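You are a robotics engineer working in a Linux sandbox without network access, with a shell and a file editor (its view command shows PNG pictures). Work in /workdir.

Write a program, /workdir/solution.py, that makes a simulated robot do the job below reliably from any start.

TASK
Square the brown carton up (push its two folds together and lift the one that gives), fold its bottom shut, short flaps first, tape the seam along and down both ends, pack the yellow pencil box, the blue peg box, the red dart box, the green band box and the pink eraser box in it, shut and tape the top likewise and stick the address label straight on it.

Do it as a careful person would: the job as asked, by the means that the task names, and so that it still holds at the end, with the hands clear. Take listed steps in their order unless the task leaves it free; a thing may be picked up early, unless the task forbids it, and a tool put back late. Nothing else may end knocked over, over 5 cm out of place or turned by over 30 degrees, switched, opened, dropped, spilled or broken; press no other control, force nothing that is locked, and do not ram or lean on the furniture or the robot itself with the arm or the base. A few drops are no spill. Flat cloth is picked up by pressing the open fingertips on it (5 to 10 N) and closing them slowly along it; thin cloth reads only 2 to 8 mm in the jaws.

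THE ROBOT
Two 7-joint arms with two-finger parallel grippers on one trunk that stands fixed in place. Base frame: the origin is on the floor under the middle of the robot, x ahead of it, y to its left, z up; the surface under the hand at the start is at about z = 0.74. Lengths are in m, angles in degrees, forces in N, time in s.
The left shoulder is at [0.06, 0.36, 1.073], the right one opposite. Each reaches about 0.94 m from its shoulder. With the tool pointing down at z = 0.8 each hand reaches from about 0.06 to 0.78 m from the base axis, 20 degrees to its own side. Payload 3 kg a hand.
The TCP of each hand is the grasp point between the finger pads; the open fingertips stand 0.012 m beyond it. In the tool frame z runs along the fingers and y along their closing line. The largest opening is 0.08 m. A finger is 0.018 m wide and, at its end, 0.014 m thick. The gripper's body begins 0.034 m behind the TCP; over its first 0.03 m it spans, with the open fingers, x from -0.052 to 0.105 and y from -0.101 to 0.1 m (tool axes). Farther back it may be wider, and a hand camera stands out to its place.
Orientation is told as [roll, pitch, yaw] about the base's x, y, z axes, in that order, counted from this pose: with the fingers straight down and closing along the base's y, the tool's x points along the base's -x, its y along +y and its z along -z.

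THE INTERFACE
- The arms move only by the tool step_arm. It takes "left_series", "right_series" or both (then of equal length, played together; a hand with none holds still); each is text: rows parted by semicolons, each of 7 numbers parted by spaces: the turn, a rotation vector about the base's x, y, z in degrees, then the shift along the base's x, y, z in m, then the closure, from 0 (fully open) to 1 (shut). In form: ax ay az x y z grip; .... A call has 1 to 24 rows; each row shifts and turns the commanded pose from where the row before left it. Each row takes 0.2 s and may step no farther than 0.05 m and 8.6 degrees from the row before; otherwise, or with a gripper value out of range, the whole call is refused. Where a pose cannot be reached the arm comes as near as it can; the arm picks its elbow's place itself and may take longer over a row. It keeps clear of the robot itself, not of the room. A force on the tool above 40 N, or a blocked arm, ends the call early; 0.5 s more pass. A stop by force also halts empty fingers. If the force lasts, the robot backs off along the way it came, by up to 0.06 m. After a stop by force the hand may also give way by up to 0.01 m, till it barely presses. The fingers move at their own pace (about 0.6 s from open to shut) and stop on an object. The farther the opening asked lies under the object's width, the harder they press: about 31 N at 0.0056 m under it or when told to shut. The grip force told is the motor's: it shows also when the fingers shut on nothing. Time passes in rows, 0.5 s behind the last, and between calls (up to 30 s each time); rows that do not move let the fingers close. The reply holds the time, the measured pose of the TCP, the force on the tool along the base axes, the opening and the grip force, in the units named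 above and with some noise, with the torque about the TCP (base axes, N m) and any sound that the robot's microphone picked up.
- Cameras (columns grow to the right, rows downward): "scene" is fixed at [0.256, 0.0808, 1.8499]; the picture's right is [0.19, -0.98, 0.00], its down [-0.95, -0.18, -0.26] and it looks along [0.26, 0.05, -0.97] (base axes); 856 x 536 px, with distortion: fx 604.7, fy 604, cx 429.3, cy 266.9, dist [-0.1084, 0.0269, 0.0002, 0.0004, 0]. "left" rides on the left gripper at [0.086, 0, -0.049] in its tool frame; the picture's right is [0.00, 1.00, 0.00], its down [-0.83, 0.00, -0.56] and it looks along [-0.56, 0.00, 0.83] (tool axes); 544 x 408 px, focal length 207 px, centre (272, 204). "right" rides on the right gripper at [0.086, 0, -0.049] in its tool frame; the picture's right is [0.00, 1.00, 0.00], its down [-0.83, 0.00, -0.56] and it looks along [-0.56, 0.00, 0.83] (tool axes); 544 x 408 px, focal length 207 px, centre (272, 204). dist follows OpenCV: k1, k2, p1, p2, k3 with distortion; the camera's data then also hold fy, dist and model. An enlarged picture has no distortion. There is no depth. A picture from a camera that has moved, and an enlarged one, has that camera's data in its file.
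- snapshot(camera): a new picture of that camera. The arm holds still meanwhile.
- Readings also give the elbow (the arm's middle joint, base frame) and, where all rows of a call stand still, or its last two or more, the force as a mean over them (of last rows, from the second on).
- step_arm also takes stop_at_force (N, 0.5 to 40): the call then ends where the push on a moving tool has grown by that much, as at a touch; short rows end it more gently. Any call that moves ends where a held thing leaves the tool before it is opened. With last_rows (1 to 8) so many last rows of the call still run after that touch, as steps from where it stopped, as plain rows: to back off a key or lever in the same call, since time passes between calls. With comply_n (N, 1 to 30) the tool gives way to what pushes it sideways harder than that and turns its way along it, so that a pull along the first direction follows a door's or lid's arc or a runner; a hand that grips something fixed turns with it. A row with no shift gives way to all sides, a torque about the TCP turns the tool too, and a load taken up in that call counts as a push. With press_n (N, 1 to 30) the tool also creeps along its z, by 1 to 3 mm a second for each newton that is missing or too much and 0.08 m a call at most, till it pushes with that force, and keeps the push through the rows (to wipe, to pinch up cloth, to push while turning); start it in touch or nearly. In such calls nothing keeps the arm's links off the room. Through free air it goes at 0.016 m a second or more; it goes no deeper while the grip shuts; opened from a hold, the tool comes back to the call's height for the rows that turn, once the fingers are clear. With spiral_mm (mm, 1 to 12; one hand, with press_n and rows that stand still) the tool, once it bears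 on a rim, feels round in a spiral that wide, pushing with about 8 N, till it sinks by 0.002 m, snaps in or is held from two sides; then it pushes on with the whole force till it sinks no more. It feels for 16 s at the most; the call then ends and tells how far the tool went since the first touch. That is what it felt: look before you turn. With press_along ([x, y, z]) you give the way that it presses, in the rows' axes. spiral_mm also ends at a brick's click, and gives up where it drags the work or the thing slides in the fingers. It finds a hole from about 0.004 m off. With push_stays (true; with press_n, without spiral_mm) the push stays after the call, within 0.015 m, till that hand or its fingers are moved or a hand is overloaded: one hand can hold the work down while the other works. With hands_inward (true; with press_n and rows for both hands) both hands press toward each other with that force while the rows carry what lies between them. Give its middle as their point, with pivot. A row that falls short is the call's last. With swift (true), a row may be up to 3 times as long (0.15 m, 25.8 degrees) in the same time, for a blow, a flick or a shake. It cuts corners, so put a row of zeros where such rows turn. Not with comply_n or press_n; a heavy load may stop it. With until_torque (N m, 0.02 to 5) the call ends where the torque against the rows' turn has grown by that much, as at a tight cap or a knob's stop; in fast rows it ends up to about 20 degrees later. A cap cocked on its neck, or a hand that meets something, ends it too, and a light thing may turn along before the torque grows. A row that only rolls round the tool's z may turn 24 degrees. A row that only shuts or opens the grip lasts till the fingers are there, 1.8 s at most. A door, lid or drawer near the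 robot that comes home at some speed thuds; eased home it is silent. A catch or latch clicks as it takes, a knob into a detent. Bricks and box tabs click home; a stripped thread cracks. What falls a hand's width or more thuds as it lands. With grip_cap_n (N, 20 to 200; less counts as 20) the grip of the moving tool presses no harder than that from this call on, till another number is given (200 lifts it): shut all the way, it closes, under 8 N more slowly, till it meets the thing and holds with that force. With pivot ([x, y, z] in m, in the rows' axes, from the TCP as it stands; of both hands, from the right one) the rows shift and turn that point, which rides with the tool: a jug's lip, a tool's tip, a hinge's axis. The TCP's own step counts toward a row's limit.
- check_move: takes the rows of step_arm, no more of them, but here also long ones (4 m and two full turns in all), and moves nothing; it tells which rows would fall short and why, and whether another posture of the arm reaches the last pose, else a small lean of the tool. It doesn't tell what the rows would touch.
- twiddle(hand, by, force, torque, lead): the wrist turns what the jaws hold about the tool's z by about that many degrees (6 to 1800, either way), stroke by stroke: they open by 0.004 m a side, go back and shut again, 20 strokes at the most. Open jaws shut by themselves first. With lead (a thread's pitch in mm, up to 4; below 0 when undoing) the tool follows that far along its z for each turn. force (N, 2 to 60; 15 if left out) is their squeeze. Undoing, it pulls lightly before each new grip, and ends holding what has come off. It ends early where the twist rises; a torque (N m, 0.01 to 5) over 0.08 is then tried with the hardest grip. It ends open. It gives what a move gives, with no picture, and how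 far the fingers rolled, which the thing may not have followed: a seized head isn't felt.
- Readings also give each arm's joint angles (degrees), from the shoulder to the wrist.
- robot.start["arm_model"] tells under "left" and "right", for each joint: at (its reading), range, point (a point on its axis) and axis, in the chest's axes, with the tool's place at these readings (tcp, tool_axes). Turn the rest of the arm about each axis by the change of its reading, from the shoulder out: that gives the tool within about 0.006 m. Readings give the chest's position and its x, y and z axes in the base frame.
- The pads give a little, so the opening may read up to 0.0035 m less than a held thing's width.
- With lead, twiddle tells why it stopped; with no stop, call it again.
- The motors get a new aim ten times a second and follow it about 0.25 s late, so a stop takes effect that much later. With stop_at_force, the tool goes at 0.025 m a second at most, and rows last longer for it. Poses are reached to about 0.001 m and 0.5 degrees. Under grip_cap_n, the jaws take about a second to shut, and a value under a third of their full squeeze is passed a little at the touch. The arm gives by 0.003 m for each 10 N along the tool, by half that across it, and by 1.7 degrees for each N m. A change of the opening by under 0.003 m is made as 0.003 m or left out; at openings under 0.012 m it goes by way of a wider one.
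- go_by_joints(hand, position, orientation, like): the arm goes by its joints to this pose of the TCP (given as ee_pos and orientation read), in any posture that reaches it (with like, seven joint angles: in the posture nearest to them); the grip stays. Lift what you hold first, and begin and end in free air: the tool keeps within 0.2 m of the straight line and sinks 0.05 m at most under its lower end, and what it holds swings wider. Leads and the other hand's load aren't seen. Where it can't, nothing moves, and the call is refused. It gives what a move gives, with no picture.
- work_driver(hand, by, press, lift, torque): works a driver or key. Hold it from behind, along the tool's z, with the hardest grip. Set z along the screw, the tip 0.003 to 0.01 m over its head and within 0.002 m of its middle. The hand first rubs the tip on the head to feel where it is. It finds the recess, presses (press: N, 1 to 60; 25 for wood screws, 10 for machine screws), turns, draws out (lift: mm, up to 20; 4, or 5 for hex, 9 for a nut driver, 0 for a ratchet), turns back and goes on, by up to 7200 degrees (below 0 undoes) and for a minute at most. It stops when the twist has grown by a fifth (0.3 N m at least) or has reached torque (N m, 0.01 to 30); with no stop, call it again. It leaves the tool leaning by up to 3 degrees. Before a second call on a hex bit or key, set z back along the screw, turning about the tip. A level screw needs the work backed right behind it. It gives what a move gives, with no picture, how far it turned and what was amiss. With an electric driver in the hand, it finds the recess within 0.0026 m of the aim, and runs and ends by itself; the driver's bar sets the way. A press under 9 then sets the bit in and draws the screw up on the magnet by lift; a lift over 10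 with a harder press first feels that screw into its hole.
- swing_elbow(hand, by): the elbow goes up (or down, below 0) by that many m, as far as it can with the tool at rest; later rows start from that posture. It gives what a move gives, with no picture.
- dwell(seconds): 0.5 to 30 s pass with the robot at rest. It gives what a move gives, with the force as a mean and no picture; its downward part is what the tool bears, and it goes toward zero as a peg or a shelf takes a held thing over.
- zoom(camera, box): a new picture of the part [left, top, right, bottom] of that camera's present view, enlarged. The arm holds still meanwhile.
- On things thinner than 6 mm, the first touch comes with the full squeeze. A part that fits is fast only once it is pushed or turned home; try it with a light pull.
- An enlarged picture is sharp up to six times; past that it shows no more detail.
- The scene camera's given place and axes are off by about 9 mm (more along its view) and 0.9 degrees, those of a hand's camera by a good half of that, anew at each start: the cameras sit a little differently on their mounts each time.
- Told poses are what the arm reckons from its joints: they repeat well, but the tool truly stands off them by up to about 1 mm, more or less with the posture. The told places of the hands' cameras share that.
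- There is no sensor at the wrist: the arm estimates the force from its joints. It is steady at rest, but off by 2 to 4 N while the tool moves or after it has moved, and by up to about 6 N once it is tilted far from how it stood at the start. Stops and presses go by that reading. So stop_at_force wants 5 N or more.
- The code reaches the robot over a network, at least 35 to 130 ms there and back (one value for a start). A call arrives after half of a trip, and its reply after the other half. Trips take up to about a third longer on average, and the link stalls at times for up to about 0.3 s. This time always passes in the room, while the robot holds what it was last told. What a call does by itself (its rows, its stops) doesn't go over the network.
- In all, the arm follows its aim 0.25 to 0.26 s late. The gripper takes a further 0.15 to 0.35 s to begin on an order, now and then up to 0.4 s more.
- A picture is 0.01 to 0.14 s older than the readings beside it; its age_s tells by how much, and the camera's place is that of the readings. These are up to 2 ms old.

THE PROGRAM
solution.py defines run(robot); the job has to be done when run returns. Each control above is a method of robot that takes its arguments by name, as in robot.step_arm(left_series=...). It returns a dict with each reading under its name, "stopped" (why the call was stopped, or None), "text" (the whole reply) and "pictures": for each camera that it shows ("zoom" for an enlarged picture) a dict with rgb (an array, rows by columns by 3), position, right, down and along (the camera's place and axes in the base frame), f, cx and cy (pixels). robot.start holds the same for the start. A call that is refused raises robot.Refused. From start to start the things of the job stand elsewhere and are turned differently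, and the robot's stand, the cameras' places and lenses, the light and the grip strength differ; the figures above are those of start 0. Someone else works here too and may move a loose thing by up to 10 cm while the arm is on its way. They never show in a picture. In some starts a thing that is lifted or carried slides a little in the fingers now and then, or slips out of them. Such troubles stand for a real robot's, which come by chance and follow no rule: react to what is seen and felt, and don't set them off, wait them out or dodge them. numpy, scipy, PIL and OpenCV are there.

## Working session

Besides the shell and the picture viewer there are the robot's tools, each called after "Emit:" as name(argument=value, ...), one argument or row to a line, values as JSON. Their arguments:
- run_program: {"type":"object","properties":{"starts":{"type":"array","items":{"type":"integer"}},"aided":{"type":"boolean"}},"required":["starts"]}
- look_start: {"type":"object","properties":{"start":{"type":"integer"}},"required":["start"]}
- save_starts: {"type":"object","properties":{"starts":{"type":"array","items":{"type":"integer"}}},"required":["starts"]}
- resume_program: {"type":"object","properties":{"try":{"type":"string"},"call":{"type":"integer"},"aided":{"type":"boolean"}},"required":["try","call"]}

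Start 0 reads:
time: 0.0
left_ee_pos: [0.3839, 0.5508, 1.0064]
left_orientation: [-0.1, 0.0, 0.1]
left_ft_force: [0.0, 0.0, 0.0]
left_moment: [0.0, 0.0, 0.0]
left_width: 0.0799
left_gripper_force: 0.1
left_joint angles: [-33.4, -25.4, 2.9, 154.9, 1.7, 50.6, -31.7]
left_elbow: [0.011, 0.323, 1.3941]
right_ee_pos: [0.5552, 0.1099, 0.9842]
right_orientation: [-0.1, 0.1, 0.1]
right_ft_force: [0.0, 0.0, 0.0]
right_moment: [0.0, 0.0, 0.0]
right_width: 0.0799
right_gripper_force: 0.1
right_joint angles: [41.0, 28.1, 3.0, 92.1, -1.6, 59.9, 44.3]
right_elbow: [0.224, -0.2109, 1.3129]
chest position: [-0.0002, -0.0001, 1.073]
chest axes: [[1.0, 0.0, 0.0], [0.0, 1.0, 0.0], [0.0, 0.0, 1.0]]
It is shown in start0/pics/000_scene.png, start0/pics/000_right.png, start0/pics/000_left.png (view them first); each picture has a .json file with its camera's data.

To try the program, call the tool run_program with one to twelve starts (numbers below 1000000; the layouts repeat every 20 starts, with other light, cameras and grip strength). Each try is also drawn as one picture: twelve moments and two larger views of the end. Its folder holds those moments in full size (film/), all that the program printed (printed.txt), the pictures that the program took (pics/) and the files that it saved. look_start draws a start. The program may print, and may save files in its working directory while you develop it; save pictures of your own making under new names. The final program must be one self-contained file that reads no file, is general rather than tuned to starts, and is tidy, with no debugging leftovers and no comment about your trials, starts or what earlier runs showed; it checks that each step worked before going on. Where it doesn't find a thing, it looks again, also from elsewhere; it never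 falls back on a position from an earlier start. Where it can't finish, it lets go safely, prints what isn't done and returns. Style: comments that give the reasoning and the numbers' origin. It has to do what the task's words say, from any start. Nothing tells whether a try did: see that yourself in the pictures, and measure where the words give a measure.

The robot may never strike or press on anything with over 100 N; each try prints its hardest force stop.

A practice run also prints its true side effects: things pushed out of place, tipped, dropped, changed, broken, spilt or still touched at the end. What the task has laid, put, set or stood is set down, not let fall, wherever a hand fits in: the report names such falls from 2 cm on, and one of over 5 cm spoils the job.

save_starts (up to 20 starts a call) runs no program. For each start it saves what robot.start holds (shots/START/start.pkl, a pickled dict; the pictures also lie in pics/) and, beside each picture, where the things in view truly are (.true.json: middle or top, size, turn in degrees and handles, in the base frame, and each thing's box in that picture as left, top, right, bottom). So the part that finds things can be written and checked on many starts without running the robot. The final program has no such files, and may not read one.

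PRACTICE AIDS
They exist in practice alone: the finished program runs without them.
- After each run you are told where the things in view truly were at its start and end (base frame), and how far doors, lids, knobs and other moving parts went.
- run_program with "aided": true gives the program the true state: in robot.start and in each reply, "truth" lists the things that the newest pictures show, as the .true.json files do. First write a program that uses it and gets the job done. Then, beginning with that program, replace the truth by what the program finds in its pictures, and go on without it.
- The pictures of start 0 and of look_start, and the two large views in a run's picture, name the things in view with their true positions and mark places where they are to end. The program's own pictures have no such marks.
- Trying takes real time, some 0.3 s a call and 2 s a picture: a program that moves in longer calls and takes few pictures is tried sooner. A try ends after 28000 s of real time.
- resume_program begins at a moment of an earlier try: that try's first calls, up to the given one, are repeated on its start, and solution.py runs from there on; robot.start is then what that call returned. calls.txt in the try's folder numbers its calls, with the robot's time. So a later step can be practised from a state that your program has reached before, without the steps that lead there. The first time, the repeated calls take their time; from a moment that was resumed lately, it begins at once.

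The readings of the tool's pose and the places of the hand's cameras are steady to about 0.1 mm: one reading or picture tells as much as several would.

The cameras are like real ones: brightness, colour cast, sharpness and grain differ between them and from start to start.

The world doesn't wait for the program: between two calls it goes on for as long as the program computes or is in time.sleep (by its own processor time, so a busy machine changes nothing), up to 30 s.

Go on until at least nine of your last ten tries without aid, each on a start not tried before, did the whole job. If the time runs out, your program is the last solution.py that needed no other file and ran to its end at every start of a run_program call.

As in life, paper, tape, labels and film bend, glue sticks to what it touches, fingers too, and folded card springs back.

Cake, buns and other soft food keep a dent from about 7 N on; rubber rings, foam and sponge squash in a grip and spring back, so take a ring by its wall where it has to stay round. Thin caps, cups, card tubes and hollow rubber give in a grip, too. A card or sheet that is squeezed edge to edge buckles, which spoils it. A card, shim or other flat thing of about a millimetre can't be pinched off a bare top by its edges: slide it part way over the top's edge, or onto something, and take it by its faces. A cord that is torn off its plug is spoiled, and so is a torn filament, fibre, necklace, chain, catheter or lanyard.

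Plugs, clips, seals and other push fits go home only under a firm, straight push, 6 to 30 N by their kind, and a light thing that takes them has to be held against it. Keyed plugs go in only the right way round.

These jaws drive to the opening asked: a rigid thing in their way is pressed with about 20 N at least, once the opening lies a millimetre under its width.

```bash
cd /workdir; ls -laR . | head -60; cat start0/pics/*.json; nproc; free -g; python3 -V
```

```text
.:
total 16
drwxr-xr-x  4 agent agent 4096 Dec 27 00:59 .
drwxr-xr-x 22 root  root  4096 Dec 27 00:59 ..
drwxr-xr-x  2 agent agent 4096 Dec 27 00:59 pics
drwxr-xr-x  3 agent agent 4096 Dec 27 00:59 start0

./pics:
total 8
drwxr-xr-x 2 agent agent 4096 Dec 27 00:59 .
drwxr-xr-x 4 agent agent 4096 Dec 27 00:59 ..

./start0:
total 12
drwxr-xr-x 3 agent agent 4096 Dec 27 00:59 .
drwxr-xr-x 4 agent agent 4096 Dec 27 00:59 ..
drwxr-xr-x 2 agent agent 4096 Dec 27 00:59 pics

./start0/pics:
total 1256
drwxr-xr-x 2 agent agent   4096 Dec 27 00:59 .
drwxr-xr-x 3 agent agent   4096 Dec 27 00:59 ..
-rw-r--r-- 1 agent agent    196 Jan  1  1970 000_left.json
-rw-r--r-- 1 agent agent 272396 Jan  1  1970 000_left.png
-rw-r--r-- 1 agent agent    196 Jan  1  1970 000_right.json
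-rw-r--r-- 1 agent agent 300630 Jan  1  1970 000_right.png
-rw-r--r-- 1 agent agent    275 Jan  1  1970 000_scene.json
-rw-r--r-- 1 agent agent 684636 Jan  1  1970 000_scene.png
{"position": [0.2971, 0.5511, 1.056], "right": [-0.0024, 1.0, -0.0028], "down": [0.8264, 0.0035, 0.5631], "along": [0.5631, -0.0009, -0.8264], "f": 206.9, "cx": 272.0, "cy": 204.0, "age_s": 0.025}{"position": [0.4691, 0.1103, 1.0325], "right": [-0.0027, 1.0, -0.0018], "down": [0.8269, 0.0032, 0.5623], "along": [0.5623, 0.0001, -0.8269], "f": 206.9, "cx": 272.0, "cy": 204.0, "age_s": 0.023}{"position": [0.256, 0.0808, 1.8499], "right": [0.1897, -0.9818, 0.0], "down": [-0.9476, -0.1831, -0.2617], "along": [0.2569, 0.0497, -0.9652], "f": 604.7, "cx": 429.3, "cy": 266.9, "fy": 604.0, "dist": [-0.1084, 0.0269, 0.0002, 0.0004, 0], "model": "radial", "age_s": 0.089}2
               total        used        free      shared  buff/cache   available
Mem:               3           0           3           0           0           3
Swap:              0           0           0
Python 3.13.15
```

View /workdir/start0/pics/000_scene.png

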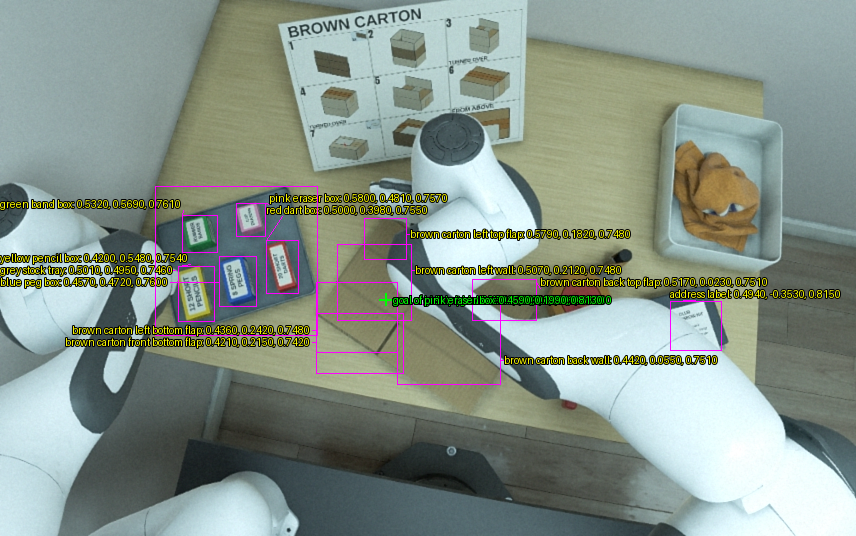

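View /workdir/start0/pics/000_right.png

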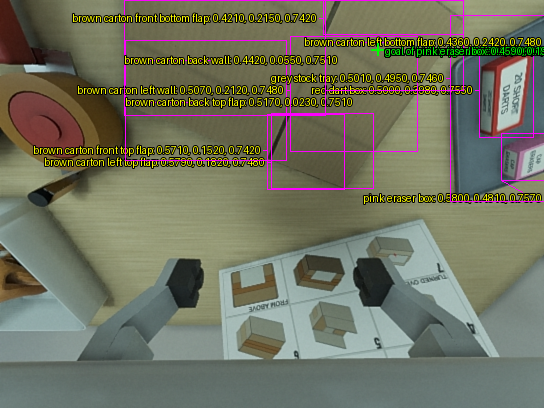

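View /workdir/start0/pics/000_left.png

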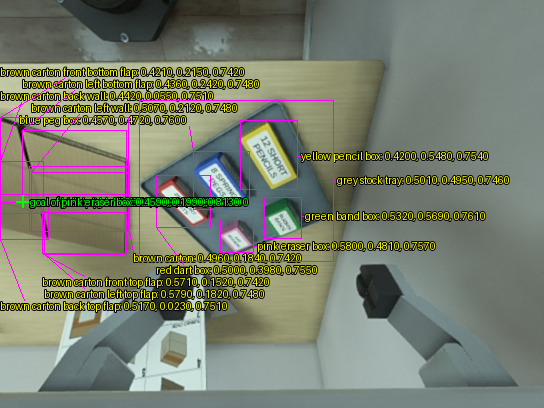

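Emit:
save_starts(
  starts=[0,1,2,3,4,5,6,7,8,9,10,11,12,13,14,15,16,17,18,19],
)

```text
shots/0: start.pkl, pics/000_scene.true.json, pics/000_right.true.json, pics/000_left.true.json
shots/1: start.pkl, pics/000_scene.true.json, pics/000_right.true.json, pics/000_left.true.json
shots/2: start.pkl, pics/000_scene.true.json, pics/000_right.true.json, pics/000_left.true.json
shots/3: start.pkl, pics/000_scene.true.json, pics/000_right.true.json, pics/000_left.true.json
shots/4: start.pkl, pics/000_scene.true.json, pics/000_right.true.json, pics/000_left.true.json
shots/5: start.pkl, pics/000_scene.true.json, pics/000_right.true.json, pics/000_left.true.json
shots/6: start.pkl, pics/000_scene.true.json, pics/000_right.true.json, pics/000_left.true.json
shots/7: start.pkl, pics/000_scene.true.json, pics/000_right.true.json, pics/000_left.true.json
shots/8: start.pkl, pics/000_scene.true.json, pics/000_right.true.json, pics/000_left.true.json
shots/9: start.pkl, pics/000_scene.true.json, pics/000_right.true.json, pics/000_left.true.json
shots/10: start.pkl, pics/000_scene.true.json, pics/000_right.true.json, pics/000_left.true.json
shots/11: start.pkl, pics/000_scene.true.json, pics/000_right.true.json, pics/000_left.true.json
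shots/12: start.pkl, pics/000_scene.true.json, pics/000_right.true.json, pics/000_left.true.json
shots/13: start.pkl, pics/000_scene.true.json, pics/000_right.true.json, pics/000_left.true.json
shots/14: start.pkl, pics/000_scene.true.json, pics/000_right.true.json, pics/000_left.true.json
shots/15: start.pkl, pics/000_scene.true.json, pics/000_right.true.json, pics/000_left.true.json
shots/16: start.pkl, pics/000_scene.true.json, pics/000_right.true.json, pics/000_left.true.json
shots/17: start.pkl, pics/000_scene.true.json, pics/000_right.true.json, pics/000_left.true.json
shots/18: start.pkl, pics/000_scene.true.json, pics/000_right.true.json, pics/000_left.true.json
shots/19: start.pkl, pics/000_scene.true.json, pics/000_right.true.json, pics/000_left.true.json
```

```bash
cd /workdir; ls -R shots/0; cat shots/0/pics/000_scene.true.json; echo; python3 -c "
import pickle
d=pickle.load(open('shots/0/start.pkl','rb'))
for k,v in d.items():
    if k=='pictures':
        for c,p in v.items(): print(c,{a:(b.shape if hasattr(b,'shape') else b) for a,b in p.items()})
    else: print(k,repr(v))
"; pip list 2>/dev/null
```

```text
shots/0:
pics
start.pkl

shots/0/pics:
000_left.json
000_left.png
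000_left.true.json
000_right.json
000_right.png
000_right.true.json
000_scene.json
000_scene.png
000_scene.true.json
{"time_s": 0.0, "things": [{"name": "brown carton", "centre": [0.496, 0.184, 0.742], "size": [0.2, 0.091, 0.004], "yaw": -113.0, "tilt": 0, "foot_top_z": [0.74, 0.743]}, {"name": "yellow pencil box", "centre": [0.42, 0.548, 0.754], "size": [0.094, 0.046, 0.02], "yaw": 28.0, "tilt": 0, "foot_top_z": [0.744, 0.764], "box": [178, 266, 214, 321]}, {"name": "brown carton inside", "top": [0.459, 0.199, 0.813], "size": [0.188, 0.128], "yaw": -113.0}, {"name": "blue peg box", "centre": [0.457, 0.472, 0.76], "size": [0.08, 0.044, 0.032], "yaw": 28.0, "tilt": 0, "foot_top_z": [0.744, 0.776], "box": [219, 256, 256, 306]}, {"name": "red dart box", "centre": [0.5, 0.398, 0.755], "size": [0.09, 0.034, 0.022], "yaw": 28.0, "tilt": 0, "foot_top_z": [0.744, 0.766], "box": [266, 240, 298, 293]}, {"name": "green band box", "centre": [0.532, 0.569, 0.761], "size": [0.054, 0.046, 0.034], "yaw": 28.0, "tilt": 0, "foot_top_z": [0.744, 0.778], "box": [182, 215, 217, 252]}, {"name": "pink eraser box", "centre": [0.58, 0.481, 0.757], "size": [0.05, 0.04, 0.026], "yaw": 28.0, "tilt": 0, "foot_top_z": [0.744, 0.77], "box": [236, 203, 265, 236]}, {"name": "address label", "centre": [0.494, -0.353, 0.815], "size": [0.076, 0.114, 0.0], "yaw": -66.0, "tilt": 0, "foot_top_z": [0.814, 0.816], "box": [670, 301, 721, 350]}, {"name": "brown carton front top flap", "centre": [0.571, 0.152, 0.742], "handles": [[0.596, 0.142, 0.742]], "moves": "turns", "axis": [-0.39, -0.92, 0.0], "pivot": [0.538, 0.166, 0.742], "now": 0.0, "shut_open": [90.0, 0.0]}, {"name": "brown carton left top flap", "centre": [0.579, 0.182, 0.748], "handles": [[0.604, 0.171, 0.748]], "moves": "turns", "axis": [0.39, 0.92,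 -0.03], "pivot": [0.546, 0.195, 0.748], "now": 0.0, "shut_open": [90.0, 0.0], "box": [364, 218, 406, 259]}, {"name": "brown carton back top flap", "centre": [0.517, 0.023, 0.751], "handles": [[0.542, 0.013, 0.751]], "moves": "turns", "axis": [0.39, 0.92, 0.0], "pivot": [0.484, 0.037, 0.751], "now": 0.0, "shut_open": [90.0, 0.0], "box": [472, 279, 536, 320]}, {"name": "brown carton left wall", "centre": [0.507, 0.212, 0.748], "moves": "turns", "axis": [-0.92, 0.39, 0.0], "pivot": [0.48, 0.147, 0.749], "now": 2.0, "shut_open": [90.0, 0.0], "box": [337, 244, 411, 320]}, {"name": "brown carton back wall", "centre": [0.442, 0.055, 0.751], "moves": "turns", "axis": [-0.92, 0.39, 0.0], "pivot": [0.403, -0.037, 0.749], "now": 178.0, "shut_open": [90.0, 0.0], "box": [397, 304, 500, 384]}, {"name": "grey stock tray", "centre": [0.501, 0.495, 0.746], "size": [0.225, 0.27, 0.012], "yaw": 28.0, "tilt": 0, "foot_top_z": [0.74, 0.752], "box": [155, 186, 317, 335]}, {"name": "brown carton left bottom flap", "centre": [0.436, 0.242, 0.748], "handles": [[0.402, 0.232, 0.749]], "moves": "turns", "axis": [-0.39, -0.92, 0.03], "pivot": [0.469, 0.228, 0.748], "now": 0.0, "shut_open": [90.0, 0.0], "box": [316, 282, 397, 352]}, {"name": "brown carton front bottom flap", "centre": [0.421, 0.215, 0.742], "handles": [[0.408, 0.256, 0.742]], "moves": "turns", "axis": [0.39, 0.92, 0.0], "pivot": [0.454, 0.202, 0.742], "now": 0.0, "shut_open": [90.0, 0.0], "box": [316, 313, 403, 373]}]}
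stopped None
text 'time: 0.0\nleft_ee_pos: [0.3839, 0.5508, 1.0064]\nleft_orientation: [-0.1, 0.0, 0.1]\nleft_ft_force: [0.0, 0.0, 0.0]\nleft_moment: [0.0, 0.0, 0.0]\nleft_width: 0.0799\nleft_gripper_force: 0.1\nleft_joint angles: [-33.4, -25.4, 2.9, 154.9, 1.7, 50.6, -31.7]\nleft_elbow: [0.011, 0.323, 1.3941]\nright_ee_pos: [0.5552, 0.1099, 0.9842]\nright_orientation: [-0.1, 0.1, 0.1]\nright_ft_force: [0.0, 0.0, 0.0]\nright_moment: [0.0, 0.0, 0.0]\nright_width: 0.0799\nright_gripper_force: 0.1\nright_joint angles: [41.0, 28.1, 3.0, 92.1, -1.6, 59.9, 44.3]\nright_elbow: [0.224, -0.2109, 1.3129]\nchest position: [-0.0002, -0.0001, 1.073]\nchest axes: [[1.0, 0.0, 0.0], [0.0, 1.0, 0.0], [0.0, 0.0, 1.0]]'
time 0.0
left_ee_pos [0.3839, 0.5508, 1.0064]
left_orientation [-0.1, 0.0, 0.1]
left_ft_force [0.0, 0.0, 0.0]
left_moment [0.0, 0.0, 0.0]
left_width 0.0799
left_gripper_force 0.1
left_joint angles [-33.4, -25.4, 2.9, 154.9, 1.7, 50.6, -31.7]
left_elbow [0.011, 0.323, 1.3941]
right_ee_pos [0.5552, 0.1099, 0.9842]
right_orientation [-0.1, 0.1, 0.1]
right_ft_force [0.0, 0.0, 0.0]
right_moment [0.0, 0.0, 0.0]
right_width 0.0799
right_gripper_force 0.1
right_joint angles [41.0, 28.1, 3.0, 92.1, -1.6, 59.9, 44.3]
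right_elbow [0.224, -0.2109, 1.3129]
chest position [-0.0002, -0.0001, 1.073]
chest axes [[1.0, 0.0, 0.0], [0.0, 1.0, 0.0], [0.0, 0.0, 1.0]]
scene {'position': (3,), 'right': (3,), 'down': (3,), 'along': (3,), 'f': 604.7, 'cx': 429.3, 'cy': 266.9, 'fy': 604.0, 'dist': (5,), 'model': 'radial', 'age_s': 0.089, 'rgb': (536, 856, 3)}
right {'position': (3,), 'right': (3,), 'down': (3,), 'along': (3,), 'f': 206.9, 'cx': 272.0, 'cy': 204.0, 'age_s': 0.023, 'rgb': (408, 544, 3)}
left {'position': (3,), 'right': (3,), 'down': (3,), 'along': (3,), 'f': 206.9, 'cx': 272.0, 'cy': 204.0, 'age_s': 0.025, 'rgb': (408, 544, 3)}
arm_model {'left': {'at': [-33.38, -25.38, 2.93, 154.86, 1.73, 50.57, -31.71], 'range': [[-164.0, 164.0], [-99.0, 99.0], [-164.0, 164.0], [6.0, 174.0], [-164.0, 164.0], [-33.0, 179.0], [-209.0, 119.0]], 'point': [[0.06, 0.36, 0.0], [0.06, 0.36, 0.0], [-0.0531, 0.2855, 0.2855], [0.0114, 0.3229, 0.3208], [0.3091, 0.5045, 0.1402], [0.3091, 0.5045, 0.1402], [0.3839, 0.5508, 0.0332]], 'axis': [[0.0, 0.0, -1.0], [-0.5502, 0.8351, 0.0], [0.358, 0.2358, -0.9035], [-0.5109, 0.8594, 0.0219], [-0.6561, -0.4063, 0.636], [-0.5275, 0.8496, -0.0014], [0.0001, 0.0018, 1.0]], 'slides': [False, False, False, False, False, False, False], 'tcp': [0.3839, 0.5506, -0.0668], 'tool_axes': [[-1.0, -0.0021, 0.0001], [-0.0021, 1.0, -0.0018], [-0.0001, -0.0018, -1.0]]}, 'right': {'at': [41.03, 28.08, 2.95, 92.14, -1.6, 59.9, 44.31], 'range': [[-164.0, 164.0], [-99.0, 99.0], [-164.0, 164.0], [6.0, 174.0], [-164.0, 164.0], [-33.0, 179.0], [-209.0, 119.0]], 'point': [[0.06, -0.36, 0.0], [0.06, -0.36, 0.0], [0.1722, -0.2624, 0.2788], [0.2243, -0.2114, 0.24], [0.4925, 0.0484, 0.1183], [0.4925, 0.0484, 0.1183], [0.5552, 0.1099, 0.0111]], 'axis': [[0.0, 0.0, 1.0], [-0.6564, 0.7544, 0.0], [0.3551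, 0.309, 0.8823], [-0.6899, 0.7235, 0.0243], [0.6172, 0.6053, -0.5028], [-0.7002, 0.714, 0.0001], [-0.001, -0.0009, -1.0]], 'slides': [False, False, False, False, False, False, False], 'tcp': [0.5551, 0.1098, -0.0889], 'tool_axes': [[-1.0, -0.0022, 0.001], [-0.0022, 1.0, -0.0009], [-0.001, -0.0009, -1.0]]}}
```

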